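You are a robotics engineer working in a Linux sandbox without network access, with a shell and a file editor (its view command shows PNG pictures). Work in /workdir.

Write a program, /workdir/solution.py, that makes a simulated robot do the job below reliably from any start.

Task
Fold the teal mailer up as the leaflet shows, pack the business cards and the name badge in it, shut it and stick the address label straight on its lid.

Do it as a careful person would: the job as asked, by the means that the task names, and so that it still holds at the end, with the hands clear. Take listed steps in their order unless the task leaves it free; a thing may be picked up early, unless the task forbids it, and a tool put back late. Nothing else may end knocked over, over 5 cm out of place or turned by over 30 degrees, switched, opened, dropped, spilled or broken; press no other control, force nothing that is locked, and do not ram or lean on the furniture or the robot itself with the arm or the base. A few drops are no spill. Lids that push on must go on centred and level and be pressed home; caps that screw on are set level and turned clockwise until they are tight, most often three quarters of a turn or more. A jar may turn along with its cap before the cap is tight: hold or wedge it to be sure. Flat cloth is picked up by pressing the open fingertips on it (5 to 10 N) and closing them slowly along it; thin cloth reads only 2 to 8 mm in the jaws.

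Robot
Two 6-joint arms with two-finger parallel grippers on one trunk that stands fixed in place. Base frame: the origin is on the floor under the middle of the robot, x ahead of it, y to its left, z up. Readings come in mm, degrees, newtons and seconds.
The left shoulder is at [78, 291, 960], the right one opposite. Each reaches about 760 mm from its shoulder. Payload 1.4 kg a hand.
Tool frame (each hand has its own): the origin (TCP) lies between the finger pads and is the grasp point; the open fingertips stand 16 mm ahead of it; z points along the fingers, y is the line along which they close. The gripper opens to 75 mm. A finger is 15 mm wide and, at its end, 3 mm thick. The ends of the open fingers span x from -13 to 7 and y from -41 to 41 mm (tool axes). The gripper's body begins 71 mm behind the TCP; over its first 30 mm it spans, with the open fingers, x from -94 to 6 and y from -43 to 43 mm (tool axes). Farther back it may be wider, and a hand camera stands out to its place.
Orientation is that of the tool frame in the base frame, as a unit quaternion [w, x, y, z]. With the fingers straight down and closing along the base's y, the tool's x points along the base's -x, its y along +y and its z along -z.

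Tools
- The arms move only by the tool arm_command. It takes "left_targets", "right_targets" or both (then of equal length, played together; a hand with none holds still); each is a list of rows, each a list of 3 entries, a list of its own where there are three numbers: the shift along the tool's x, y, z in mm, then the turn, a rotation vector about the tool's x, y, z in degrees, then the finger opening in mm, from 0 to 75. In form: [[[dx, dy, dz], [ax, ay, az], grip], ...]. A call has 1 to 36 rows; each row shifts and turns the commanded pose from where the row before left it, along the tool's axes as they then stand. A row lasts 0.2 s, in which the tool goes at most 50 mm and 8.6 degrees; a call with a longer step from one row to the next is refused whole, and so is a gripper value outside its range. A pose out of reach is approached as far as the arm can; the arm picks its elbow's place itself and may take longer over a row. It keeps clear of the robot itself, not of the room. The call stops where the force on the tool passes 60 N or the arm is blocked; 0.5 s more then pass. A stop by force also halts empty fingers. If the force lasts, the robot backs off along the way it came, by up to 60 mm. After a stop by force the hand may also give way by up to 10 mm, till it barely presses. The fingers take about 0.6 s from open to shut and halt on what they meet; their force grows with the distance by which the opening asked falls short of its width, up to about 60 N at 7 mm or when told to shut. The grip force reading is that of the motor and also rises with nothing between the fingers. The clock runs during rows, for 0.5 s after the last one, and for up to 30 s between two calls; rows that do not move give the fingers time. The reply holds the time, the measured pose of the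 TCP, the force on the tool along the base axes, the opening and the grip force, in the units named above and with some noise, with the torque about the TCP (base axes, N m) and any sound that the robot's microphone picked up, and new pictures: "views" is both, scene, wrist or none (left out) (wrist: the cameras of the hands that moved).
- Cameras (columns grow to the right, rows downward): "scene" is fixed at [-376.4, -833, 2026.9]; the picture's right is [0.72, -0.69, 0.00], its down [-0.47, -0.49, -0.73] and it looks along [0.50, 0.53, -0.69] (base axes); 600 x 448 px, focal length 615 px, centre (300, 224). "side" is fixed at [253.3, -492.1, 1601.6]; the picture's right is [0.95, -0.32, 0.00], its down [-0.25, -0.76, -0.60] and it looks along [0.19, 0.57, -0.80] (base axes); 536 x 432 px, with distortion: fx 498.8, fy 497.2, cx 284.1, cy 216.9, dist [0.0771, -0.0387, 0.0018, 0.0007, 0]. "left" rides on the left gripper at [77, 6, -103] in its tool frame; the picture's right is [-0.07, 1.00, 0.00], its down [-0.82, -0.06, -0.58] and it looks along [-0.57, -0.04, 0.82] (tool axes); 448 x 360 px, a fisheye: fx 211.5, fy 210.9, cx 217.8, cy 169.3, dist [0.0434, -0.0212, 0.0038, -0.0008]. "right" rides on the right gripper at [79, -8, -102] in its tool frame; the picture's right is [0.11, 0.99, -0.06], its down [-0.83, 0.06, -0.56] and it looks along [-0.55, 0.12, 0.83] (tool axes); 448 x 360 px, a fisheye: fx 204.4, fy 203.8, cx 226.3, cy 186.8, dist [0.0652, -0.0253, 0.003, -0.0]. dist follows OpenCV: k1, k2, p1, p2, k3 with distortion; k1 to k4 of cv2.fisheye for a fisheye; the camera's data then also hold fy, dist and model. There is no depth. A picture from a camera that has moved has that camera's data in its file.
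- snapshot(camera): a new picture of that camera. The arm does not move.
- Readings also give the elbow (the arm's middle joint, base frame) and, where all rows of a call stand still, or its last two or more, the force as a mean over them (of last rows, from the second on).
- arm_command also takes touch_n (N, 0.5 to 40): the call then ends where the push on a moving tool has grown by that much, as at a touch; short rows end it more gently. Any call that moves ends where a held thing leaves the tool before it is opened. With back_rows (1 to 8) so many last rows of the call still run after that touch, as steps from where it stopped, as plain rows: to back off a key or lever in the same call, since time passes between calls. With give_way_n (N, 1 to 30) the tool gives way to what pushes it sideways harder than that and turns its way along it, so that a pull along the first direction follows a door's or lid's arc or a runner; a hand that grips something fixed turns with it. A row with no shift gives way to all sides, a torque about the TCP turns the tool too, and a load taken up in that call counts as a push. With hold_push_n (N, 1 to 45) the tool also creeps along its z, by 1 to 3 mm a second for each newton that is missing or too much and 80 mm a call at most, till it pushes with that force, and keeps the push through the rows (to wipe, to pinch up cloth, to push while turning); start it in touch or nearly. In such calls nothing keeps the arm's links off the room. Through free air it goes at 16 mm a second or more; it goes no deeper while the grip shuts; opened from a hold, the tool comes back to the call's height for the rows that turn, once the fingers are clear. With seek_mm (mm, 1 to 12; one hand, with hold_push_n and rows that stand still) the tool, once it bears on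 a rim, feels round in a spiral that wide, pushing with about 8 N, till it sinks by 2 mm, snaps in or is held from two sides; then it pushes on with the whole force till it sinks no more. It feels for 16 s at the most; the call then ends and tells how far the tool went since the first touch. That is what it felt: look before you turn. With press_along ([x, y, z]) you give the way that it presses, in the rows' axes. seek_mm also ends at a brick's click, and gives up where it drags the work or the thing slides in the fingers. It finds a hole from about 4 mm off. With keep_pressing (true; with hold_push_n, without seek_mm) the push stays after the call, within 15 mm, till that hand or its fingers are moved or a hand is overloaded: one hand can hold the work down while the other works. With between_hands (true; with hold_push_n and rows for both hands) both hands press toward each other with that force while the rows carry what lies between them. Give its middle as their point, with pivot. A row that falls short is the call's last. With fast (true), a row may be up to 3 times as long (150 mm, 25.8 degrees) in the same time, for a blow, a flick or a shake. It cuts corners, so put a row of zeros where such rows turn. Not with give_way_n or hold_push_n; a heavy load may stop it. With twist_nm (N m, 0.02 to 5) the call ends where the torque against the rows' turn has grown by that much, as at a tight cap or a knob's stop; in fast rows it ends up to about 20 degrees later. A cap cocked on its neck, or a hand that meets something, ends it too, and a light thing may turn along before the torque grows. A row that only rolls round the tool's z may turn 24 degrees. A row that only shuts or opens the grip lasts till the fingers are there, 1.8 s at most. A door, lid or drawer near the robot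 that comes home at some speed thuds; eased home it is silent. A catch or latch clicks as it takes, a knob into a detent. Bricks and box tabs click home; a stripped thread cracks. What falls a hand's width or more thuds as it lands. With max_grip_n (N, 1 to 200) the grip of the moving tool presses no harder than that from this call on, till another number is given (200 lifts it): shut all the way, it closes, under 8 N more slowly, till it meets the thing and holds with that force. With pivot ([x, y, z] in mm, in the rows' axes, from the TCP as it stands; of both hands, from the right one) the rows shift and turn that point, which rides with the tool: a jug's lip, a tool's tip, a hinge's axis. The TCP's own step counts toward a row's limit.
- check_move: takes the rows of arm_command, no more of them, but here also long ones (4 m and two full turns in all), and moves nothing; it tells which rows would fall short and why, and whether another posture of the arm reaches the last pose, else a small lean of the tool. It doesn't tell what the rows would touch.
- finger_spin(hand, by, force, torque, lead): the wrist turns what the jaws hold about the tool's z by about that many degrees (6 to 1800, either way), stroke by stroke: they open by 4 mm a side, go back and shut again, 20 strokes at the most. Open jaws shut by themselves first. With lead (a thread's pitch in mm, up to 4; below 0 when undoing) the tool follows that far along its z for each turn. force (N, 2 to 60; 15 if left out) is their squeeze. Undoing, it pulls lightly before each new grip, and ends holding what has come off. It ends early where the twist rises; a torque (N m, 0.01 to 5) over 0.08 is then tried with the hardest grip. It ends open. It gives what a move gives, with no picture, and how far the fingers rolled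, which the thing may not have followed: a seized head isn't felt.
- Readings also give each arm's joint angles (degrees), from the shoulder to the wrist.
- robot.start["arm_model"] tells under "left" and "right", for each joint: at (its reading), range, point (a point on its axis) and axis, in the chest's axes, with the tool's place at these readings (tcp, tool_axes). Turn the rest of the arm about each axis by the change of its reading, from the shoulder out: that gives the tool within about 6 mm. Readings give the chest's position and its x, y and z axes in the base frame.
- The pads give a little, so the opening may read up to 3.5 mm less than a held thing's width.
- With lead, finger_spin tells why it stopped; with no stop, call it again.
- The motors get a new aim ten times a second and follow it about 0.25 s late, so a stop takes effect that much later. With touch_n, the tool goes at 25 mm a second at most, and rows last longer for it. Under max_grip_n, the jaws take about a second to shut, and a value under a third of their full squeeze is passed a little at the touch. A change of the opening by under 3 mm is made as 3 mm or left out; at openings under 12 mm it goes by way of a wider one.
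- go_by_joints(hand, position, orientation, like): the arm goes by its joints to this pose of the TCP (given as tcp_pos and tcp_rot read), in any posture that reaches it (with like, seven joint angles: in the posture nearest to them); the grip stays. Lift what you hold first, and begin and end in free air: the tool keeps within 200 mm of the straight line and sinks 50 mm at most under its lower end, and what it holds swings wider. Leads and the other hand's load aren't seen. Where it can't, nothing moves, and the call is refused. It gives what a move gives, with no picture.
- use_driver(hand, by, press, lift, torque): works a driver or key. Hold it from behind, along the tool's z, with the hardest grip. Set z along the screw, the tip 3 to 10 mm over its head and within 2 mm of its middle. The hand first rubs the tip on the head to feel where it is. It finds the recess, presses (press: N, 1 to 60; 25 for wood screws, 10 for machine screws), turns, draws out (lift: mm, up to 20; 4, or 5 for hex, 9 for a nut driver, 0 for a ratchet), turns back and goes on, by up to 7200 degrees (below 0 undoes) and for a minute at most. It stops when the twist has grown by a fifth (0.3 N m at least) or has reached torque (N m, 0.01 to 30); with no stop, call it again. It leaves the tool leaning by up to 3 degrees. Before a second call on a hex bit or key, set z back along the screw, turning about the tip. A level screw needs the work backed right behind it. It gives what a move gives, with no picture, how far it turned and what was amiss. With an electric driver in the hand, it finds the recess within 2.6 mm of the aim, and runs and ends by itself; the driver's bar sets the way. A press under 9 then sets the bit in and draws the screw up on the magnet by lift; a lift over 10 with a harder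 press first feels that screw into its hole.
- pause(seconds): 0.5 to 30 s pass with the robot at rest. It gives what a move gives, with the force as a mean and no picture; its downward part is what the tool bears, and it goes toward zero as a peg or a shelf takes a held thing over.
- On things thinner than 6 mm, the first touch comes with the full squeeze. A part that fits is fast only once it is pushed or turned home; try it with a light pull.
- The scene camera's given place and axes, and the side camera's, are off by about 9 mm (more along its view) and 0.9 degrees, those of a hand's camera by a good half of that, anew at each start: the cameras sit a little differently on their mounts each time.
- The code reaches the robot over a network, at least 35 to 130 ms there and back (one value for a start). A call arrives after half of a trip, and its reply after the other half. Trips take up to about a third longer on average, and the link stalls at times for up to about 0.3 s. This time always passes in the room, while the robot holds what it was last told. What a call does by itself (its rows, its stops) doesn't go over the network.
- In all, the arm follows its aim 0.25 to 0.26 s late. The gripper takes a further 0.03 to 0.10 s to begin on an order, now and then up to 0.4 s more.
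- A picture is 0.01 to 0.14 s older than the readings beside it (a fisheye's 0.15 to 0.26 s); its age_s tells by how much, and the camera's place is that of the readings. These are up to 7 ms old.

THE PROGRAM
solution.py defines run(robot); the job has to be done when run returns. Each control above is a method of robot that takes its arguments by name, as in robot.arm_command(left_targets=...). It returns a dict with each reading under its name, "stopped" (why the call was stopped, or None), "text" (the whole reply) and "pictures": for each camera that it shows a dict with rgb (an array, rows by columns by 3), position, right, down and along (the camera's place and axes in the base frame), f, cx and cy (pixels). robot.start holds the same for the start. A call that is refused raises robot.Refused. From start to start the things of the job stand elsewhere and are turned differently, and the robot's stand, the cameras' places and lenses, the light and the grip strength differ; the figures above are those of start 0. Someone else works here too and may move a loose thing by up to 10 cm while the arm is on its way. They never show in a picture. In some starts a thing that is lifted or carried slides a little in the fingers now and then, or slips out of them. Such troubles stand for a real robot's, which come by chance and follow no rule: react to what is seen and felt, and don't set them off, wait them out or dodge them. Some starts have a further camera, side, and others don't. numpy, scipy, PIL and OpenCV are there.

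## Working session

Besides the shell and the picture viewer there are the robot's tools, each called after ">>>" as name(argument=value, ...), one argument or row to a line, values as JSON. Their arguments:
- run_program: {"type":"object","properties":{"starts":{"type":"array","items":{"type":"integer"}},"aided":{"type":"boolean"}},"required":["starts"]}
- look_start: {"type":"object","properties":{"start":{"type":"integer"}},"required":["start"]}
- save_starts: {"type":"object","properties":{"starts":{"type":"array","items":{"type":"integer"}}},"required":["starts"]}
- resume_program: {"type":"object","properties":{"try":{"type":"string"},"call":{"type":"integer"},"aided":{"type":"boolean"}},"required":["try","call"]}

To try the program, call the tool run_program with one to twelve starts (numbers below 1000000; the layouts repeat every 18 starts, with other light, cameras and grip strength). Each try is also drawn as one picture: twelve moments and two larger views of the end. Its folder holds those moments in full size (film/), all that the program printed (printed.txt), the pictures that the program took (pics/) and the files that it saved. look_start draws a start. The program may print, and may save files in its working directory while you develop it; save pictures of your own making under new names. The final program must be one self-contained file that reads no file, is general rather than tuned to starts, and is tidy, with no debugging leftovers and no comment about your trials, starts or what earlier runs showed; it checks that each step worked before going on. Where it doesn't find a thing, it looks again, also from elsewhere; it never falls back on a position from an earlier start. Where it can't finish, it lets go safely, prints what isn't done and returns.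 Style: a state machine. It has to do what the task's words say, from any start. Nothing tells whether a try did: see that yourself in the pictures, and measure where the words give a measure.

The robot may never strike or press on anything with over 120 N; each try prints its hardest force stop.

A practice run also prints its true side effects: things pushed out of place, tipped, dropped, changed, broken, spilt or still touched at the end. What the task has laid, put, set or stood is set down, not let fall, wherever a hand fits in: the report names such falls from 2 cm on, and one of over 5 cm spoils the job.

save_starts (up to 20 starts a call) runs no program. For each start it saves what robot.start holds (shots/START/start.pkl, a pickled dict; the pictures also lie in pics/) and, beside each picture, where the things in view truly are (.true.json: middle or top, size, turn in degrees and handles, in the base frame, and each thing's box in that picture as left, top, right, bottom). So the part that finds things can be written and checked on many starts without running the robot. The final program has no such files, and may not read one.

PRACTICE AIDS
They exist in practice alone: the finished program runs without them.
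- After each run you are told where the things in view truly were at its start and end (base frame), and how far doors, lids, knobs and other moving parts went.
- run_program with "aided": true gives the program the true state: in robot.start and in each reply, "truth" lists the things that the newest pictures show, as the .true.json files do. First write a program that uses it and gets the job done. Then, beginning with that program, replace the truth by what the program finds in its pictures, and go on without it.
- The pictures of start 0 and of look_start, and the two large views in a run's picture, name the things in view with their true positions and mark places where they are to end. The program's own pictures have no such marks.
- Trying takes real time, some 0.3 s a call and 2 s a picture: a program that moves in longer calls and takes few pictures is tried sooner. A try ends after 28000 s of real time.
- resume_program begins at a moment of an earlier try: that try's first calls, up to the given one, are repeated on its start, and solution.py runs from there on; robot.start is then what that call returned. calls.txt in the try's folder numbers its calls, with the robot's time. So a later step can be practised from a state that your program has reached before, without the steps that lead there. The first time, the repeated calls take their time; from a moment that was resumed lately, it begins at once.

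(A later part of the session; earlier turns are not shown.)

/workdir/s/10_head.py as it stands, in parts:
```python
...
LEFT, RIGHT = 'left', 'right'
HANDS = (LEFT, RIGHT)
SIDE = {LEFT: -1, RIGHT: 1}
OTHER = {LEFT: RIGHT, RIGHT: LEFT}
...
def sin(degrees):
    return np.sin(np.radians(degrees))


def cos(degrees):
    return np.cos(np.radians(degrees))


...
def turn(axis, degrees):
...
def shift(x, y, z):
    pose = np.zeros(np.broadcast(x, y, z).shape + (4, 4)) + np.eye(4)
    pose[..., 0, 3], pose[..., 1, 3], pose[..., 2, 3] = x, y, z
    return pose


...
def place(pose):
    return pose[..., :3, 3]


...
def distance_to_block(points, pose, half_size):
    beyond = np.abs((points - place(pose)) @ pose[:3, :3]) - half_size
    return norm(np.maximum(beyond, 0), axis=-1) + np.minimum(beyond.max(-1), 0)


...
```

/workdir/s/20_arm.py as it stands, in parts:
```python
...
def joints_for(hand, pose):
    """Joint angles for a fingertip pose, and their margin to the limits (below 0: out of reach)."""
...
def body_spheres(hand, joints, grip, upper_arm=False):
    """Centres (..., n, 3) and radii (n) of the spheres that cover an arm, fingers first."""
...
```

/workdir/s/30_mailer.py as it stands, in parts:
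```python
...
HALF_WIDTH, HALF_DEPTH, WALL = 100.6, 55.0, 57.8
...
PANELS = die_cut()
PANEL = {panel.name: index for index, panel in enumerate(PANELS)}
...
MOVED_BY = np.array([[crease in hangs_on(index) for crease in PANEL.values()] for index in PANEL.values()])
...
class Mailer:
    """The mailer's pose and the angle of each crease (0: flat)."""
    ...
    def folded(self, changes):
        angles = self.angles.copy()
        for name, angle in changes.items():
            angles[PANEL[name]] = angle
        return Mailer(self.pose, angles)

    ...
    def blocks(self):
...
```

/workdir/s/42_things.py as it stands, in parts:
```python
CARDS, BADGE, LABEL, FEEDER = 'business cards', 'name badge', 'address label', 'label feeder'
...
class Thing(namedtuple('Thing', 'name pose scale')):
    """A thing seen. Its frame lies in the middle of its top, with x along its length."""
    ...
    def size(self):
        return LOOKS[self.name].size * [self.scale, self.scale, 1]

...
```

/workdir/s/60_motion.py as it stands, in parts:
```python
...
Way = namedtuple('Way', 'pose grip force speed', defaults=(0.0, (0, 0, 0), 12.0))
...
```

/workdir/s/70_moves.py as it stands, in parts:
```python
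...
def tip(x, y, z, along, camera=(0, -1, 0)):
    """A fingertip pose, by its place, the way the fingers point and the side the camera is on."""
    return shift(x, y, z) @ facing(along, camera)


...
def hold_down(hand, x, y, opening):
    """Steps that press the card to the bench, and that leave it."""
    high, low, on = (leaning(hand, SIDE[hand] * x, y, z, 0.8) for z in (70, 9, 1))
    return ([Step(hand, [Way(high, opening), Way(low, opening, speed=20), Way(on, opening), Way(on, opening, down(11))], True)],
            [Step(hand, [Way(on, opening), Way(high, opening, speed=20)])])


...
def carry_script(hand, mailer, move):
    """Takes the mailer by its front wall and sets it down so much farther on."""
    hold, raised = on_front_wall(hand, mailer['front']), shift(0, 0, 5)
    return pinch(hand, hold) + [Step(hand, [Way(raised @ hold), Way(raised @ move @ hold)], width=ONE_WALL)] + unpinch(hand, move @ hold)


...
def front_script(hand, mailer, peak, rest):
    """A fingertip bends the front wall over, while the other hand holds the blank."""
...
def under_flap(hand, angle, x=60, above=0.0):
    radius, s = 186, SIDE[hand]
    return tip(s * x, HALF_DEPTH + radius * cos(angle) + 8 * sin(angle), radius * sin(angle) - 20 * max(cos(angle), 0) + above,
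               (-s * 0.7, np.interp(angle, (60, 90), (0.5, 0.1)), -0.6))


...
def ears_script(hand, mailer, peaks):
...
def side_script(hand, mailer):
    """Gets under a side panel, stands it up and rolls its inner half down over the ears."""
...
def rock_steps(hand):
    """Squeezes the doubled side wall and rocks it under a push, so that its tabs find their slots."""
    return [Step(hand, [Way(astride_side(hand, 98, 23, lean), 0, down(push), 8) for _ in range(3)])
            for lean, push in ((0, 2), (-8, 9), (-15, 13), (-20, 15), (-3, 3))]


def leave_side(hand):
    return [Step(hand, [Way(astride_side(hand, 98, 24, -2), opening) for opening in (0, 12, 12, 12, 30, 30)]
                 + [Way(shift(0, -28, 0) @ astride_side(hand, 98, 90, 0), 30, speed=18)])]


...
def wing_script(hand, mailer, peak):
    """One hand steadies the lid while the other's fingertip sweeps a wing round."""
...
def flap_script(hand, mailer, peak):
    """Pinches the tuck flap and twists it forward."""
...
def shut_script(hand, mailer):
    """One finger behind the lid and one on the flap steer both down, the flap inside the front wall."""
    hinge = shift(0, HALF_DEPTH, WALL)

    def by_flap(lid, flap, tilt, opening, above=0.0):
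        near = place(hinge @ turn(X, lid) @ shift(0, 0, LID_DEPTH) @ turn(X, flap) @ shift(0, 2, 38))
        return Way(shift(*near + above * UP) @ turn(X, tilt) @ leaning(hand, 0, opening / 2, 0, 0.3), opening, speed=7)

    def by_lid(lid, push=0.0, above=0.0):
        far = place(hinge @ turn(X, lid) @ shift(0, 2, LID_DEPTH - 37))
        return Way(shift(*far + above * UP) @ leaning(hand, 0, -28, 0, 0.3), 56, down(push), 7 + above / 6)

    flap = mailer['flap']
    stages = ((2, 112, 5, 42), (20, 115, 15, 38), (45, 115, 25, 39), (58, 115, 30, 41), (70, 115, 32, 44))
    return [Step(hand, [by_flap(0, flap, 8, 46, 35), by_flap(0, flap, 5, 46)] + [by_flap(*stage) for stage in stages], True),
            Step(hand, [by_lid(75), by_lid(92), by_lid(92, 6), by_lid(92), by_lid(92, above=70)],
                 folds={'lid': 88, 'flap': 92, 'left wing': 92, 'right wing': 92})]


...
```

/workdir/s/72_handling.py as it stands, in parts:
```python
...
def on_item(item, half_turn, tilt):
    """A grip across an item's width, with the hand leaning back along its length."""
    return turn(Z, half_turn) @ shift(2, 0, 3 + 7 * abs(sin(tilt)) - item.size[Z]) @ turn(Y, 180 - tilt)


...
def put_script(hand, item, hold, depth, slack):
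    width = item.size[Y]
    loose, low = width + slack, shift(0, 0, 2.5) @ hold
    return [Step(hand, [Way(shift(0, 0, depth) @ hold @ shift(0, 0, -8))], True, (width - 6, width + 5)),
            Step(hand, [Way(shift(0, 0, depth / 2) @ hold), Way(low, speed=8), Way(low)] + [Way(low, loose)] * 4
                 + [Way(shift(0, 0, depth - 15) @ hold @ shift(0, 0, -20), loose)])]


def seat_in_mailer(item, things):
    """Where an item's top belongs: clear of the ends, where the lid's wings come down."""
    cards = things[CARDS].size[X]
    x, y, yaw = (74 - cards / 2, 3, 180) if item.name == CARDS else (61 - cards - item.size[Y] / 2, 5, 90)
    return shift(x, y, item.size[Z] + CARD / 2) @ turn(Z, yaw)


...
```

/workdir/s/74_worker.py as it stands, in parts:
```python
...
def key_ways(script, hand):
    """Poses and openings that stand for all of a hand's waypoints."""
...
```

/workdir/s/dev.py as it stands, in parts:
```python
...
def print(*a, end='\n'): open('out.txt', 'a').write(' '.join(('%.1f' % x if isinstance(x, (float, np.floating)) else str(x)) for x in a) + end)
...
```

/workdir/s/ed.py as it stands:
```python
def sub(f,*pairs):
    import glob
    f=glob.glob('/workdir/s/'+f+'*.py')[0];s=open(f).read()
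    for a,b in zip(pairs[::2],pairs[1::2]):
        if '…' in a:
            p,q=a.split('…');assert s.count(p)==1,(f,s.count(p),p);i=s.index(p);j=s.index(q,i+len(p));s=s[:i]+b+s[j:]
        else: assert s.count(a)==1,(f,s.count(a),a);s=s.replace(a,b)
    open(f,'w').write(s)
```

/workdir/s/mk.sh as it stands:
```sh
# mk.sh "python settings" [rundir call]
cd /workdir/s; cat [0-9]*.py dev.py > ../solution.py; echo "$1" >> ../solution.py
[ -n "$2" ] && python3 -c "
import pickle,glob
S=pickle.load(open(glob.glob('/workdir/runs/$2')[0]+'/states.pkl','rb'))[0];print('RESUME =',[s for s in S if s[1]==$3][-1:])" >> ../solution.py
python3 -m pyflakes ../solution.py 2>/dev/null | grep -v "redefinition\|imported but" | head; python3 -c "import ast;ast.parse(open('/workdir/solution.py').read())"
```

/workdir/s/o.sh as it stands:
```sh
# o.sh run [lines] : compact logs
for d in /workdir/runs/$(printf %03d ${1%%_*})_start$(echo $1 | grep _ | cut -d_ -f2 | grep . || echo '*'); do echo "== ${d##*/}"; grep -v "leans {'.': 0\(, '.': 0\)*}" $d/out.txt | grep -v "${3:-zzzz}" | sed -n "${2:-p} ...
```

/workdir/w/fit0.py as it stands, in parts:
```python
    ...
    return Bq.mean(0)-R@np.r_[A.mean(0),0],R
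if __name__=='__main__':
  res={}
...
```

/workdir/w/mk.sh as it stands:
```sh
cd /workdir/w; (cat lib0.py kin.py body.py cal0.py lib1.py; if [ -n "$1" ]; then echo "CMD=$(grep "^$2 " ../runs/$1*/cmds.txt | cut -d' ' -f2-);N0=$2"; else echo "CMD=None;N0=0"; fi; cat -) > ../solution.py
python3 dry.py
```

```bash
cd /workdir/s; sh o.sh 53 9,100p
```

```text
== 053_start4
 ~#234 business cards [ 582 -300 801] 0 1
 .237 r e0,0,0 w59.8 M0,0/0/0 
 ~#238 business cards [ 586 -298 753] 0 0
 .239 r e1,1,-1 w75.0 M0,0/0/0 
 .244 l e0,1,1 w1.6 M0,1/0/0 
 .248 r e-1,0,-1 w0.0 M-1,2/0/0 
 .250 r e0,1,1 w0.0 M-1,2/0/0 
 .252 l e-1,0,-1 w1.6 M-3,-2/0/11 fr=62
 .254 r e7,6,1 w0.0 M-6,-3/1/10 rbe=12
 .256 l e-3,-2,1 w1.6 M-5,-2/1/12 fr=79 rbe=36
 .258 l e1,0,0 w26.5 M-23,-15/0/0 fr=71 rbe=15
 .261 l e-1,-1,2 w50.6 M-23,-15/0/0 fr=71 rbe=15
 .263 r e-1,-2,-3 w0.0 M-23,-15/0/0 fr=71
 .266 r e-1,-1,-2 w0.0 M-23,-15/0/0 fr=71 ba=0 rbe=15
 .268 l e0,1,0 w50.6 M-24,-14/0/0 fr=71 ba=-0 rbe=15
 T 423,14,746/-91 fr=71 rbe=15
#272 t455 lift_lid
 site 0 [423 14 745.9] -91.3 0.0 [ 0 40.7]
 .275 l e0,1,0 w1.4 M0,0/0/0 
 .279 r e1,0,-2 w0.0 M0,0/0/0 
 .281 r e1,-1,0 w0.0 M0,0/0/0 
 .283 l e0,0,0 w1.4 M-2,-2/0/11 fr=66
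 .285 r e9,7,1 w0.0 M-10,-2/2/10 
 .287 l e-3,-1,0 w1.4 M-5,-1/1/7 fr=78 rbe=49
 .289 l e1,0,1 w26.5 M-28,-10/0/0 rbe=21
 .292 l e-1,1,2 w50.4 M-28,-8/0/0 rbe=21
 .294 r e-2,-2,-4 w0.0 M-28,-8/0/0 rbe=21
 .297 r e-1,0,-2 w0.0 M-28,-8/0/0 ba=-0 rbe=21
 .299 l e1,0,0 w50.4 M-27,-8/0/0 ba=-0 rbe=21
 T 415,41,746/-92 fr=71 rbe=21
#303 t502 lift_lid
 site 0 [440 0 745.9] -90.0 7.3 
 .307 l e1,2,1 w1.4 M0,1/0/0 
 .309 l e-1,0,-1 w1.4 M39,25/1/1 
 .311 l e1,1,1 w26.5 M40,25/1/0 
 T 439,1,746/-90 fr=71 rbe=21
 .318 l e1,1,0 w1.4 M0,1/0/0 
 .320 r e-1,1,0 w0.0 M-1,1/0/0 
 .322 r e-1,1,-2 w0.0 M-1,1/0/0 
 .324 l e-1,0,-1 w1.4 M-3,-2/0/11 fr=66
 .326 r e6,5,2 w0.0 M-5,-4/0/11 fr=67
 .328 l e-2,0,0 w1.4 M-4,0/1/7 fr=79 rbe=51
 .330 l e1,0,1 w26.5 M-27,-9/0/0 
 .333 l e-1,-1,2 w50.4 M-27,-9/0/0 
 .335 r e-1,-1,-3 w0.0 M-27,-9/0/0 
 .338 r e-2,-2,-5 w0.0 M-27,-9/0/0 ba=-0
 .340 l e1,0,0 w50.4 M-26,-8/0/0 ba=-0
 T 431,27,746/-90 fr=71 rbe=23
#344 t564 lift_lid
 site 0 [430.9 27.3 745.9] -89.6 0.0 [ 0 82.4]
 .347 l e0,2,1 w1.4 M0,1/0/0 
 .351 r e0,-1,-5 w0.0 M0,1/0/0 
 .353 r e-1,2,2 w0.0 M0,1/0/0 
 .355 l e0,0,-1 w1.4 M-2,-2/0/11 fr=66
 .357 r e6,6,2 w0.0 M-5,-5/1/11 fr=68
 .359 l e-3,0,1 w1.4 M-5,-1/1/7 fr=79 rbe=50
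 .361 l e0,0,1 w26.5 M-25,-10/0/0 
 .364 l e0,-1,3 w50.4 M-25,-9/0/0 
 .366 r e-2,-2,-3 w0.0 M-25,-9/0/0 
 .369 r e-2,-1,-5 w0.0 M-25,-9/0/0 ba=-0
 .371 l e1,1,0 w50.4 M-24,-8/0/0 ba=-0
 T 423,51,746/-89 fr=71 rbe=24
#375 t611 lift_lid
 site 0 [422.6 51.4 745.9] -89.1 0.0 [ 0 117]
 .379 l e0,0,1 w1.4 M0,0/0/0 
 .383 r e-1,0,-4 w0.0 M0,0/0/0 
 .385 r e1,0,-1 w0.0 M-1,0/0/0 
 .387 l e-1,1,0 w1.4 M-4,-1/0/11 fr=66
 .389 r e9,6,-2 w0.0 M-12,-2/3/10 
 .391 l e-6,-1,1 w1.6 M-10,0/3/8 fr=80 rbe=36 rw=5
 .393 l e0,0,2 w26.5 M-19,-6/2/0 
 .396 l e-2,0,3 w50.6 M-19,-5/2/0 
 .398 r e-1,-3,-6 w0.0 M-19,-5/2/0 
 .401 r e-2,-2,-5 w0.0 M-19,-5/2/0 ba=-0
 .403 l e1,1,1 w50.6 M-18,-5/2/0 ba=-0
 T 418,69,746/-87 fr=71 rbe=24
#407 t663 lift_lid
 site 0 [417.7 69.3 745.9] -87.3 0.0 [ 0 134.9]
 .412 l e0,1,1 w1.4 M0,0/0/0 
 .416 r e-1,-2,-7 w0.0 M0,0/0/0 
 .418 r e0,0,0 w0.0 M0,0/0/0 
 .420 l e-1,-1,0 w1.4 M-3,-2/0/11 fr=66
 .422 r e9,6,-2 w0.0 M-10,-3/2/10 fr=68
 .424 l e-2,-1,1 w1.4 M-4,-1/2/6 fr=78 rbe=52
 .426 l e1,0,1 w26.5 M-23,-8/1/0 
 .429 l e-1,-1,3 w50.4 M-23,-8/1/0 
 .431 r e-1,-2,-4 w0.0 M-23,-8/1/0 
 .434 r e-1,-3,-5 w0.0 M-23,-8/1/0 ba=0
 .436 l e1,0,1 w50.4 M-22,-7/1/0 ba=0
 T 410,92,746/-87 fr=71 rbe=25
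#440 t718 lift_lid
 site 0 [409.8 91.7 745.9] -86.8 1.8 [ 1.8 135.7]
```

```bash
cd /workdir/s; python3 - <<'E'
from ed import sub
sub('70',"    radius, s = 186, SIDE[hand]…def lift_lid",'''    radius, s, ahead = 188, SIDE[hand], np.interp(angle, (60, 90), (0.45, 0.1))
    return tip(s * x, HALF_DEPTH + radius * cos(angle) + 8 * sin(angle), radius * sin(angle) - 20 * max(cos(angle), 0) + above,
               (-s * 0.7, ahead, -0.6), (-s * ahead, -0.7, 0))


''',"shift(-s * 220, 0, 8) @ turn(Y, -s * 10)","shift(-s * 220, 0, 3) @ turn(Y, -s * 7.5)")
E
sh mk.sh "USE_TRUTH=True;VERBOSE=('lift_lid','fold_back','fold_front','fold_ears','fold_sides');STOP='pack';PATIENCE=3" 049_start4 221
```

```text
(no output)
```

>>> resume_program(
  try="049_start4",
  call=221,
  aided=true,
)

```text
start 4: the program ran to its end; ended at 661 s after 133 calls; force stops 0; side effects: post badge broken; picture: runs/054_start4/film.png
truly, at the start (base frame, mm): teal mailer middle [520.0, 123.0, 744.0], turned 138.0 degrees; business cards middle [620.0, -277.0, 753.0], turned 52.0 degrees; teal mailer inside top [518.0, 120.0, 745.0], turned 138.0 degrees; name badge middle [436.0, -241.0, 751.0], turned -79.0 degrees; address label middle [640.0, 306.0, 818.0], turned -50.0 degrees; teal mailer right back ear middle [374.0, 143.0, 744.0], turned to 0.0 degrees (shut 90.0, open 0.0); teal mailer right lid wing middle [323.0, 73.0, 744.0], turned to 0.0 degrees (shut 90.0, open 0.0); teal mailer right inner wall middle [377.0, 251.0, 744.0], turned to 0.0 degrees (shut 90.0, open 0.0); teal mailer right wall top middle [400.0, 230.0, 744.0], turned to 0.0 degrees (shut 90.0, open 0.0); teal mailer right outer wall middle [423.0, 210.0, 744.0], turned to 0.0 degrees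 (shut 90.0, open 0.0); teal mailer lid middle [409.0, -1.0, 744.0], turned to -0.0 degrees (shut 90.0, open 0.0); teal mailer back wall middle [464.0, 60.0, 744.0], turned to -0.0 degrees (shut 90.0, open 0.0); teal mailer tuck flap middle [356.0, -61.0, 744.0], turned to -0.0 degrees (shut 90.0, open 0.0); teal mailer right front ear middle [483.0, 266.0, 744.0], turned to -0.0 degrees (shut 90.0, open 0.0); name slat middle [517.0, -468.0, 760.0], turned -83.0 degrees; teal mailer front wall middle [576.0, 186.0, 744.0], turned to 0.0 degrees (shut 90.0, open 0.0)
truly, at the end (base frame, mm): teal mailer middle [447.0, 6.0, 744.0], turned -84.0 degrees; business cards middle [587.0, -298.0, 753.0], turned 0.0 degrees; teal mailer inside top [451.0, 6.0, 745.0], turned -84.0 degrees; name badge middle [470.0, -300.0, 751.0], turned 0.0 degrees; address label middle [640.0, 306.0, 818.0], turned -50.0 degrees; teal mailer tuck flap middle [538.0, 15.0, 932.0], turned to 1.2 degrees (shut 90.0, open 0.0); teal mailer right lid wing middle [539.0, -100.0, 854.0], turned to -1.2 degrees (shut 90.0, open 0.0); teal mailer lid middle [527.0, 14.0, 853.0], turned to 8.4 degrees (shut 90.0, open 0.0); teal mailer left lid wing middle [516.0, 127.0, 855.0], turned to 1.1 degrees (shut 90.0, open 0.0); teal mailer right back ear middle [522.0, -110.0, 770.0], turned to -1.2 degrees (shut 90.0, open 0.0); teal mailer right front ear middle [401.0, -122.0, 771.0], turned to -0.9 degrees (shut 90.0, open 0.0); teal mailer right outer wall middle [460.0, -123.0, 744.0], turned to 0.0 degrees (shut 90.0, open 0.0); teal mailer right wall top middle [463.0, -155.0, 744.0], turned to 0.1 degrees (shut 90.0, open 0.0); teal mailer right inner wall middle [466.0, -185.0, 744.0], turned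 to 0.1 degrees (shut 90.0, open 0.0); teal mailer back wall middle [511.0, 12.0, 772.0], turned to 73.0 degrees (shut 90.0, open 0.0); teal mailer front wall middle [390.0, 0.0, 773.0], turned to 84.3 degrees (shut 90.0, open 0.0)
truly, parts that move: teal mailer right back ear turns from 90 (shut) to 0 (open) degrees: 0 at the start, -1.3 to 0.9 on the way, -1.2 at the end; teal mailer right lid wing turns from 90 (shut) to 0 (open) degrees: 0 at the start, -1.2 to 1.3 on the way, -1.2 at the end; teal mailer right inner wall turns from 90 (shut) to 0 (open) degrees: 0 at the start, 0 to 0.1 on the way, 0.1 at the end; teal mailer right wall top turns from 90 (shut) to 0 (open) degrees: 0 at the start, 0 to 0.1 on the way, 0.1 at the end; teal mailer right outer wall turns from 90 (shut) to 0 (open) degrees: 0 at the start, 0 to 0.6 on the way, 0 at the end; teal mailer lid turns from 90 (shut) to 0 (open) degrees: -0 at the start, -0 to 21.5 on the way, 8.4 at the end; teal mailer back wall turns from 90 (shut) to 0 (open) degrees: -0 at the start, -0 to 84.6 on the way, 73 at the end; teal mailer tuck flap turns from 90 (shut) to 0 (open) degrees: -0 at the start, -0 to 1.5 on the way, 1.2 at the end
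```

```bash
cd /workdir/s; sh o.sh 54 13,100p
```

```text
== 054_start4
 .243 l e1,1,1 w1.6 M0,1/0/0 
 .247 r e-2,-1,-4 w0.0 M0,1/0/0 
 .249 r e-2,0,2 w0.0 M0,1/0/0 
 .251 l e-1,-1,-1 w1.6 M-3,-2/0/8 
 .253 r e5,5,1 w0.0 M-6,-2/1/7 
 .255 l e-3,0,1 w1.6 M-5,1/2/4 fr=70
 .257 l e1,0,1 w26.5 M-6,0/2/4 fr=70
 .260 l e-1,0,2 w50.6 M-6,0/2/0 fr=70 ba=5 li=3
 .262 r e13,5,-12 w0.0 M-6,1/2/0 fr=70 ba=54 li=11
 .265 r e-2,-2,-2 w0.0 M-7,1/3/0 fr=70 ba=24
 .267 l e0,0,1 w50.6 M-6,4/4/23 ba=23
 T 443,-4,749/-87 fr=69 ba=23
#271 t454 lift_lid
#271 t454 fold_back
 site 0 [443.4 -3.8 745.9] -87.4 1.8 [ 1.8 70.4]
 leans {'l': 0, 'r': -6}
 .274 l e-1,-1,3 w59.8 M1,-8/0/0 
 .280 r e1,6,1 w0.0 M1,-8/0/0 li=22 lbe=-3
 .283 r e-2,-1,-2 w0.0 M1,-8/0/0 li=10
 .285 l e1,0,1 w60.0 M1,-8/0/0 li=10
 T 435,-5,746/-87 fr=69 ba=84 li=10
#289 t509 fold_back
#289 t509 fold_front
 site 0 [435 -5 745.9] -87.2 0.0 [0 2]
 .294 r e0,0,2 w29.9 M-29,-12/16/0 
 .297 l e0,-1,0 w0.0 M-29,-12/16/0 fr=57
 .300 l e0,0,0 w0.0 M-29,-12/16/0 fr=57
 .302 r e-1,-2,-1 w29.9 M-30,-12/16/0 fr=57
 T 421,24,746/-72 fr=57 ba=79 li=9
#306 t552 fold_front
 site 0 [440 0 745.9] -90.0 7.3 
 .309 l e2,0,1 w1.6 M0,0/0/0 
 .311 l e-1,-1,-1 w1.6 M25,9/-18/1 
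 .313 l e1,-1,0 w26.5 M27,11/-18/0 
 T 440,1,746/-90 fr=57 ba=79 li=9
 .322 r e2,1,1 w29.9 M0,1/0/0 
 .325 l e0,-7,-1 w0.0 M-1,1/0/0 fr=124
 .328 l e-1,0,0 w0.0 M-1,1/0/0 fr=73
 .330 r e-1,-1,-1 w29.9 M-2,2/0/0 fr=73
fold_front: there is no clear way
#332 t607 fold_front
 T 442,3,746/-89 fr=73 ba=77 li=9
 site 0 [442.1 2.8 745.9] -89.1 0.0 [0 2]
 .342 r e2,0,2 w30.1 M0,1/1/0 
 .345 l e-1,-9,6 w0.0 M0,1/1/0 fr=142 lfe=-7 rfe=-7
 .348 l e-1,-1,1 w0.0 M0,1/1/0 
 .350 r e-1,-2,-1 w30.1 M-1,2/1/0 
 T 450,1,746/-85 fr=84 ba=73 li=8
Not finished: stopped at the step "fold_front".
#354 t660 real 237 cpu 11
```

```bash
cd /workdir/s; python3 - <<'E'
from ed import sub
sub('70',"hold_down(OTHER[hand], 75, 28, 30)","hold_down(OTHER[hand], 58, -2, 0)","hold_down(other, 55, 0, 50)","hold_down(other, 55, -5, 40)",
"for a in range(16, 65, 12)], rest=6)","for a in range(16, 89, 12)], rest=6)","for a in (50, 36, 20)] + [Way(under_flap(hand, 20, 125))], folds={'back': 30})","for a in (70, 50, 30)] + [Way(under_flap(hand, 30, 125))], folds={'back': 40})")
E
cat > chk.py <<'E'
from off import *
F=shift(410,0,750)@turn(Z,-90);up={'front':85,'back':84,'lid':9}
E={f'{h} {e} ear':90 for h in HANDS for e in('front','back')};W=lambda h:{f'{h} outer':90,f'{h} top':87,f'{h} inner':93}
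def chk(name,f,ang,hands=HANDS):
  m=Mailer(np.eye(4)).folded(ang)
  for hand in hands:
    sc=f(hand,m);mov=[PANEL[k] for st in sc for k in st.folds];fix=~MOVED_BY[:,mov].any(1);o=[]
    for h in HANDS:
        if not any(st.hand==h for st in sc): continue
        P,g=key_ways(sc,h);c,r=body_spheres(h,joints_for(h,F@P)[0],g);c=(c-place(F))@F[:3,:3]
        D=np.array([distance_to_block(c,*b)-r for b in m.blocks()]);D[~fix]=99;D[:,:,np.r_[0:6,10:16]]=99
        i,j,k=np.unravel_index(D.argmin(),D.shape);o+=[h[0],int(D.min()),PANELS[i].name,'s%d'%k,np.int32(place(P[j]))]
    print(name,hand[0],':',*o)
if __name__=='__main__':
  chk('front',lambda h,m:front_script(h,m,165,85),dict(up,front=69))
  chk('ears',lambda h,m:ears_script(h,m,{'back':152,'front':134}),up)
  chk('side',lambda h,m:side_script(h,m)+rock_steps(h)+leave_side(h),up|E)
  B=up|E|W(LEFT)|W(RIGHT)
  chk('carry',lambda h,m:carry_script(h,m,np.eye(4)),B)
  chk('wing',lambda h,m:wing_script(h,m,180),B)
  B|={'left wing':98,'right wing':98}
  chk('flap',lambda h,m:flap_script(h,m,110),B)
  for n,t in((CARDS,20),(CARDS,28),(BADGE,38)):
    it=Thing(n,np.eye(4),1.05);S=seat_in_mailer(it,{CARDS:Thing(CARDS,0,1.05)})
    chk(n,lambda h,m:[st._replace(ways=[w._replace(pose=S@w.pose,grip=w.grip or it.size[1]) for w in st.ways]) for st in put_script(h,it,on_item(it,0,t),78,8)],up|E|W(LEFT)|W(RIGHT),[RIGHT])
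E
python3 chk.py
```

```text
front l : l 40 flap s37 [-20 -17  13] r -16 flap s37 [58 -2  1]
front r : l -16 flap s37 [-58  -2   1] r 40 flap s37 [ 20 -17  13]
ears l : l -1 left wing s19 [-92  17  12] r 14 front s7 [ 52 -56  31]
ears r : l 14 front s17 [-52 -56  31] r -1 right wing s9 [92 17 12]
side l : l -12 flap s37 [-98   0  23] r 14 front s7 [ 52 -55  31]
side r : l 14 front s17 [-52 -55  31] r -12 flap s37 [98  0 23]
carry l : l 16 left top s7 [-52 -57  31]
carry r : r 16 right top s17 [ 52 -57  31]
wing l : l 7 flap s16 [-56  60 120] r -12 flap s6 [ 55  60 151]
wing r : l -12 flap s16 [-55  60 151] r 7 flap s6 [ 56  60 120]
flap l : l -3 left wing s29 [-15  83 157]
flap r : r -3 right wing s31 [ 15  83 157]
business cards r : r -42 flap s37 [24  3  8]
business cards r : r -41 flap s37 [24  3  9]
name badge r : r -3 left inner s7 [-52   7  10]
```

```bash
cd /workdir/s; wc -l *.py; cat mk.sh; cat o.sh; cat 10_head.py 20_arm.py 30_mailer.py
```

```text
   139 10_head.py
   110 20_arm.py
    93 30_mailer.py
   181 40_vision.py
   101 42_things.py
    57 45_calib.py
    51 50_bench.py
    41 52_map.py
   238 60_motion.py
   161 65_eyes.py
   243 70_moves.py
    69 72_handling.py
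    77 74_worker.py
   106 76_shove.py
   351 80_job.py
    11 a.py
    25 chk.py
   107 dev.py
     8 ed.py
    47 mock.py
    47 off.py
    15 sh.py
  2278 total
# mk.sh "python settings" [rundir call]
cd /workdir/s; cat [0-9]*.py dev.py > ../solution.py; echo "$1" >> ../solution.py
[ -n "$2" ] && python3 -c "
import pickle,glob
S=pickle.load(open(glob.glob('/workdir/runs/$2')[0]+'/states.pkl','rb'))[0];print('RESUME =',[s for s in S if s[1]==$3][-1:])" >> ../solution.py
python3 -m pyflakes ../solution.py 2>/dev/null | grep -v "redefinition\|imported but" | head; python3 -c "import ast;ast.parse(open('/workdir/solution.py').read())"
# o.sh run [lines] : compact logs
for d in /workdir/runs/$(printf %03d ${1%%_*})_start$(echo $1 | grep _ | cut -d_ -f2 | grep . || echo '*'); do echo "== ${d##*/}"; grep -v "leans {'.': 0\(, '.': 0\)*}" $d/out.txt | grep -v "${3:-zzzz}" | sed -n "${2:-p}" | cut -c1-170 | sed 's/  */ /g;s/\. / /g;s/\.\]/]/g' ; done
"""Folds the teal mailer, packs it, shuts it and labels it.

The job is a state machine (class Job, at the end of the file). Lengths are in mm, angles in
degrees, forces in N, and poses are 4x4 matrices. A hand's pose is that of its fingertips.
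The mailer's frame lies in the middle of its floor: x to its right, y toward its lid, z up.
"""
import itertools
from collections import Counter, namedtuple

import cv2
import numpy as np
from scipy import ndimage, optimize
from scipy.sparse import csgraph, csr_matrix
from scipy.spatial.transform import Rotation

LEFT, RIGHT = 'left', 'right'
HANDS = (LEFT, RIGHT)
SIDE = {LEFT: -1, RIGHT: 1}
OTHER = {LEFT: RIGHT, RIGHT: LEFT}
X, Y, Z = 0, 1, 2
UP = np.array([0.0, 0.0, 1.0])
inv, norm = np.linalg.inv, np.linalg.norm


class Setback(Exception):
    """A step did not go as meant; the state machine clears the hands and looks again."""


# ------------------------------------------------------------------------------------ geometry

def sin(degrees):
    return np.sin(np.radians(degrees))


def cos(degrees):
    return np.cos(np.radians(degrees))


def atan(y, x):
    return np.degrees(np.arctan2(y, x))


def wrap(degrees, period=360):
    return (degrees + period / 2) % period - period / 2


def unit(v):
    return np.asarray(v, float) / (norm(v, axis=-1, keepdims=True) + 1e-12)


def turn(axis, degrees):
    pose = np.zeros(np.shape(degrees) + (4, 4)) + np.eye(4)
    i, j = (axis + 1) % 3, (axis + 2) % 3
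    pose[..., i, i] = pose[..., j, j] = cos(degrees)
    pose[..., j, i] = sin(degrees)
    pose[..., i, j] = -pose[..., j, i]
    return pose


def shift(x, y, z):
    pose = np.zeros(np.broadcast(x, y, z).shape + (4, 4)) + np.eye(4)
    pose[..., 0, 3], pose[..., 1, 3], pose[..., 2, 3] = x, y, z
    return pose


def spin(rotvec):
    pose = np.zeros(np.shape(rotvec)[:-1] + (4, 4)) + np.eye(4)
    pose[..., :3, :3] = Rotation.from_rotvec(np.radians(rotvec)).as_matrix()
    return pose


def rotvec_of(pose):
    return np.degrees(Rotation.from_matrix(pose[..., :3, :3]).as_rotvec())


def facing(z, x):
    """The orientation with this z axis and with its x axis as near to x as can be."""
    pose = np.eye(4)
    pose[:3, 2] = unit(z)
    pose[:3, 1] = unit(np.cross(z, x))
    pose[:3, 0] = np.cross(pose[:3, 1], pose[:3, 2])
    return pose


def place(pose):
    return pose[..., :3, 3]


def yaw_of(pose):
    return atan(pose[..., 1, 0], pose[..., 0, 0])


def carry(pose, points):
    """Points (n, 3) given in a pose's frame, in the frame that holds the pose."""
    return np.asarray(points, float) @ np.swapaxes(pose[..., :3, :3], -1, -2) + pose[..., None, :3, 3]


def nudge(pose, change):
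    """A pose shifted by change[:3] and turned about its own origin by change[3:]."""
    moved = spin(change[3:6]) @ pose
    moved[:3, 3] = place(pose) + change[:3]
    return moved


def blend(a, b, fractions):
    """Poses along the straight way from a to b."""
    fractions = np.asarray(fractions, float)[:, None]
    poses = a @ spin(fractions * rotvec_of(inv(a) @ b))
    poses[:, :3, 3] = place(a) + fractions * (place(b) - place(a))
    return poses


def apart(a, b):
    """Distance and angle between two poses."""
    return norm(place(a) - place(b)), norm(rotvec_of(inv(a) @ b))


def distance_to_block(points, pose, half_size):
    beyond = np.abs((points - place(pose)) @ pose[:3, :3]) - half_size
    return norm(np.maximum(beyond, 0), axis=-1) + np.minimum(beyond.max(-1), 0)


def level_points(xs, ys, height):
    return np.stack(np.meshgrid(xs, ys, height, indexing='ij'), -1)[:, :, 0]


def along_edges(corners, step):
    """Points along a flat polygon's edges, and the outward normals there."""
    corners = np.c_[corners, np.zeros(len(corners))]
    ahead = np.roll(corners, -1, 0)
    sense = np.sign(np.cross(corners, ahead)[:, 2].sum())
    points, normals = [], []
    for a, b in zip(corners, ahead):
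        count = max(1, int(norm(b - a) / step))
        points += [a + (b - a) * (k + 0.5) / count for k in range(count)]
        normals += [sense * np.cross(unit(b - a), UP)] * count
    return np.array(points), np.array(normals)


# ------------------------------------------------------------------------------------ the arms

SHOULDER = {LEFT: np.array([60, 300, 959.9]), RIGHT: np.array([60, -300, 959.9])}
LINKS = np.array([20.0, 264.0, 252.24, 74.0])
ELBOW_BEND = 13.76
TIP_ASIDE, TIP_AHEAD, TIP_BEYOND_TCP = 44.0, 182.3, 16.0
JOINT_LOW = np.array([-148.0, -88, ELBOW_BEND + 4, -88, 2, -118])
JOINT_HIGH = np.array([173.0, 118, 175, 88, 178, 118])
JOINT_AXIS = (Z, Y, Y, Y, X, Z)
JOINT_STIFFNESS = np.radians([80.0, 80, 80, 10, 10, 10])      # N m for each degree of lag
JOINT_DRAG = np.array([0.13, 0.37, 0.25, 0.28, 0.26, 0.22])   # lag that friction causes
MASSES = ((1, 1.47, (0, 0, 132)), (2, 0.98, (0, 0, 126)), (3, 0.47, (-50, 0, 59)),
          (4, 0.4, (0, 0, 0)), (5, 0.75, (0, 0, 71)))         # link, kg, place on the link
WIDE_OPEN = 75.0

# The robot's shape, as spheres (x, y, z, radius) in the frames of its links, and as blocks.
FINGER_SPHERES = np.array([(2, 1, -4, 4), (-2, 2, -13, 7), (-16, 3, -25, 8), (-1, 3, -26, 8),
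                           (-28, 6, -38, 10), (-4, 6, -41, 10), (-42, 12, -54, 14),
                           (-8, 13, -61, 15), (-62, 14, -66, 13), (-83, 14, -70, 13)], float)
HAND_SPHERES = np.array([(-44, 0, z, 30) for z in (-116, -150, -185)]
                        + [(x, y, -89, 15) for x in (-80, -43, -6) for y in (-36, 0, 36)]
                        + [(-78, 0, -111, 16), (5, 0, -138, 9), (40, 0, -138, 9), (86, 0, -136, 20)], float)
LINK_SPHERES = {3: np.array([(-45, 0, 66, 42), (-65, 0, 66, 42), (0, 0, 0, 48), (-50, 0, 20, 36)], float),
                2: np.array([(0, 0, z, 42) for z in (0, 50, 100, 150, 200)], float)}
UPPER_ARM_SPHERES = np.array([(0, 0, z, 48) for z in (-30, 20, 80, 140, 200)], float)
TRUNK_BLOCKS = ((shift(25, 0, 868), (145, 445, 30)), (shift(0, 0, 600), (70, 70, 260)),
                (shift(-60, 0, 1300), (45, 45, 420)))

# An arm's errors: joint zeros, base shift, base tilt, sag, play, and its camera's mount.
ZEROS, BASE, TILT, SAG, PLAY, MOUNT = (slice(a, b) for a, b in itertools.pairwise((0, 6, 9, 11, 15, 17, 23)))
ERROR_MEAN = np.r_[np.zeros(9), 0, -0.9, 0.02, 0.02, 0.3, 0.3, 0.13, 0.1, np.zeros(6)]
ERROR_SPREAD = np.r_[0.5, 0.5, 0.5, 1.5, 1.5, 3, 5, 3, 2.5, 0.35, 0.45, 0.02, 0.03, 0.08, 0.12, 0.1, 0.07,
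                     3, 3, 5.5, 0.35, 0.35, 0.35]


def link_frames(hand, joints):
    """Frames of the six links and, last, of the fingertips: (..., 7, 4, 4)."""
    q, s = np.moveaxis(np.asarray(joints, float), -1, 0), SIDE[hand]
    steps = (shift(*SHOULDER[hand]) @ turn(Z, s * q[0]), shift(LINKS[0], 0, 0) @ turn(Y, q[1]),
             shift(0, 0, LINKS[1]) @ turn(Y, q[2] - ELBOW_BEND),
             shift(0, 0, LINKS[2]) @ turn(Y, q[3] + ELBOW_BEND),
             shift(0, 0, LINKS[3]) @ turn(X, s * (q[4] - 90)), turn(Z, s * q[5]),
             shift(TIP_ASIDE, 0, TIP_AHEAD))
    return np.stack(list(itertools.accumulate(steps, np.matmul)), -3)


def tip_pose(hand, joints):
    return link_frames(hand, joints)[..., 6, :, :]


def joints_for(hand, pose):
    """Joint angles for a fingertip pose, and their margin to the limits (below 0: out of reach)."""
    wrist = place(pose @ shift(-TIP_ASIDE, 0, -TIP_AHEAD)) - SHOULDER[hand]
    heading = atan(wrist[..., 1], wrist[..., 0])
    local = turn(Z, -heading) @ pose
    pitch = atan(local[..., 0, 2], local[..., 2, 2]) % 360
    swing = -np.degrees(np.arcsin(np.clip(local[..., 1, 2], -1, 1)))
    roll = atan(local[..., 1, 0], local[..., 1, 1])
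    out = np.hypot(wrist[..., 0], wrist[..., 1]) - LINKS[0] - LINKS[3] * sin(pitch)
    up = wrist[..., 2] - LINKS[3] * cos(pitch)
    span = np.hypot(out, up)
    cosine = (span ** 2 - LINKS[1] ** 2 - LINKS[2] ** 2) / (2 * LINKS[1] * LINKS[2])
    elbow = np.degrees(np.arccos(np.clip(cosine, -1, 1)))
    lift = atan(out, up) - atan(LINKS[2] * sin(elbow), LINKS[1] + LINKS[2] * cos(elbow))
    s = SIDE[hand]
    joints = np.stack([s * heading, lift, elbow + ELBOW_BEND, pitch - lift - elbow - ELBOW_BEND,
                       90 + s * swing, s * roll], -1)
    margin = np.minimum(joints - JOINT_LOW, JOINT_HIGH - joints).min(-1)
    return joints, margin - np.maximum(span - LINKS[1] - LINKS[2], 0)


def joint_torques(hand, frames, point, force):
    """Torques (N m) about the joints' axes of a force that acts at a point."""
    s = SIDE[hand]
    axes = np.stack([frames[..., j, :3, axis] for j, axis in enumerate(JOINT_AXIS)], -2)
    moments = np.cross(point[..., None, :] - frames[..., :6, :3, 3], np.asarray(force)[..., None, :])
    return (axes * moments).sum(-1) * [s, 1, 1, 1, s, s] / 1000


def true_tip_pose(hand, joints, errors):
    """Where the fingertips really are when the motors read these angles."""
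    frames = link_frames(hand, joints)
    load = sum(joint_torques(hand, frames, place(frames[..., link, :, :] @ shift(*at)), -9.81 * kg * UP)
               * (np.arange(6) <= link) for link, kg, at in MASSES)
    bent = joints + errors[ZEROS]
    bent[..., 1:5] += errors[SAG] * load[..., 1:5]
    bent[..., 3:5] += errors[PLAY] * np.tanh(load[..., 3:5] / 0.1)
    base = shift(*SHOULDER[hand] + errors[BASE]) @ spin(np.r_[errors[TILT], 0]) @ shift(*-SHOULDER[hand])
    return base @ tip_pose(hand, bent)


def body_spheres(hand, joints, grip, upper_arm=False):
    """Centres (..., n, 3) and radii (n) of the spheres that cover an arm, fingers first."""
    frames = link_frames(hand, joints)
    tip, half = frames[..., 6, :, :], np.asarray(grip) / 2
    parts = [(tip @ shift(0, half, 0), FINGER_SPHERES), (tip @ shift(0, -half, 0), FINGER_SPHERES * [1, -1, 1, 1]),
             (tip, HAND_SPHERES)] + [(frames[..., link, :, :], balls) for link, balls in LINK_SPHERES.items()]
    if upper_arm:
        parts.append((frames[..., 1, :, :], UPPER_ARM_SPHERES))
    return (np.concatenate([carry(frame, balls[:, :3]) for frame, balls in parts], -2),
            np.concatenate([balls[:, 3] for _, balls in parts]))


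def sphere_gap(first, second):
    """The least gap between two sets of spheres."""
    (a, a_radii), (b, b_radii) = first, second
    squares = (a * a).sum(-1)[..., None] + (b * b).sum(-1)[..., None, :] - 2 * a @ np.swapaxes(b, -1, -2)
    return (np.sqrt(np.maximum(squares, 0)) - a_radii[:, None] - b_radii).min((-1, -2))


# ---------------------------------------------------------------------------------- the mailer

CARD = 2.2                                  # thickness
HALF_WIDTH, HALF_DEPTH, WALL = 100.6, 55.0, 57.8
LID_DEPTH, LID_HALF_WIDTH, FLAP = 107.9, 92.6, 51.8
BLANK_MIDDLE, BLANK_RADIUS = (0, 44, 0), 238.0      # the smallest circle round the flat blank
BLANK_BALANCE = (0, 58, 0)
Panel = namedtuple('Panel', 'name parent hinge axis corners')


def die_cut():
    """The panels as they lie in the flat blank, each after the one that it hangs on."""
    def both_halves(half):
        return half + [(-x, y) for x, y in half[::-1] if x]

    forward, backward = np.array([1, 0, 0]), np.array([-1, 0, 0])
    panels = [
        Panel('floor', None, (0, 0, 0), forward, both_halves([(100.6, -55), (100.6, 55)])),
        Panel('front', 'floor', (0, -55, 0), backward,
              both_halves([(98.4, -55), (98.4, -112.7), (10, -112.7), (7, -105.7), (0, -102.7)])),
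        Panel('back', 'floor', (0, 55, 0), forward, both_halves([(98.4, 55), (98.4, 112.8)])),
        Panel('lid', 'back', (0, 112.8, 0), forward, both_halves([(92.6, 112.8), (92.6, 220.7)])),
        Panel('flap', 'lid', (0, 220.7, 0), forward,
              both_halves([(87, 220.7), (87, 252), (85, 261), (78, 269), (68, 272.5)]))]
    ear = np.array([(98.4, 57.5), (146.7, 57.5), (146.7, 95.5), (122, 109.5), (98.4, 111.3)])
    wing = [(92.6, 115.5), (104, 118), (116, 126), (128, 140), (140, 158), (140, 198.5), (92.6, 216)]
    for side, s in SIDE.items():
        for name, parent, corners in (
                ('front ear', 'front', ear * [1, -1]), ('back ear', 'back', ear), ('wing', 'lid', wing),
                ('outer', 'floor', [(100.6, -55), (158.8, -55), (158.8, 55), (100.6, 55)]),
                ('top', side + ' outer', [(158.8, -53), (163.7, -53), (163.7, 53), (158.8, 53)]),
                ('inner', side + ' top', [(163.7, -52.7), (220.3, -49), (220.3, 49), (163.7, 52.7)])):
            corners = np.array(corners) * [s, 1]
            panels.append(Panel(f'{side} {name}', parent, (corners[0, 0], 0, 0), np.array([0, -s, 0]), corners))
    return panels


PANELS = die_cut()
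PANEL = {panel.name: index for index, panel in enumerate(PANELS)}
HINGES = np.array([panel.hinge for panel in PANELS], float)
HINGE_AXES = np.array([panel.axis for panel in PANELS], float)


def hangs_on(index):
    """The creases that move a panel."""
    parent = PANELS[index].parent
    return [index] + hangs_on(PANEL[parent]) if parent else []


MOVED_BY = np.array([[crease in hangs_on(index) for crease in PANEL.values()] for index in PANEL.values()])
EDGES = [along_edges(panel.corners, 4) for panel in PANELS]
EDGE_POINTS, EDGE_NORMALS = (np.vstack(part) for part in zip(*EDGES))
EDGE_PANEL = np.concatenate([[index] * len(points) for index, (points, _) in enumerate(EDGES)])


class Mailer:
    """The mailer's pose and the angle of each crease (0: flat)."""

    def __init__(self, pose, angles=None):
        self.pose = pose
        self.angles = np.zeros(len(PANELS)) if angles is None else angles
        folds = shift(*HINGES.T) @ spin(HINGE_AXES * self.angles[:, None]) @ shift(*-HINGES.T)
        frames = []
        for panel, fold in zip(PANELS, folds):
            frames.append(frames[PANEL[panel.parent]] @ fold if panel.parent else pose)
        self.frames = np.array(frames)

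    def __getitem__(self, name):
        return self.angles[PANEL[name]]

    def folded(self, changes):
        angles = self.angles.copy()
        for name, angle in changes.items():
            angles[PANEL[name]] = angle
        return Mailer(self.pose, angles)

    def moved(self, pose):
        return Mailer(pose, self.angles)

    def edges(self):
        """Points on all panels' edges, with the outward direction and the panel's normal."""
        frames = self.frames[EDGE_PANEL]
        points, outward = (np.einsum('nij,nj->ni', frames[:, :3, :3], v) for v in (EDGE_POINTS, EDGE_NORMALS))
        return points + place(frames), outward, frames[:, :3, 2]

    def blocks(self):
        blocks = []
        for panel, frame in zip(PANELS, self.frames):
            low, high = np.min(panel.corners, 0), np.max(panel.corners, 0)
            blocks.append((frame @ shift(*(low + high) / 2, 0), np.r_[(high - low) / 2, CARD / 2]))
        return blocks
```

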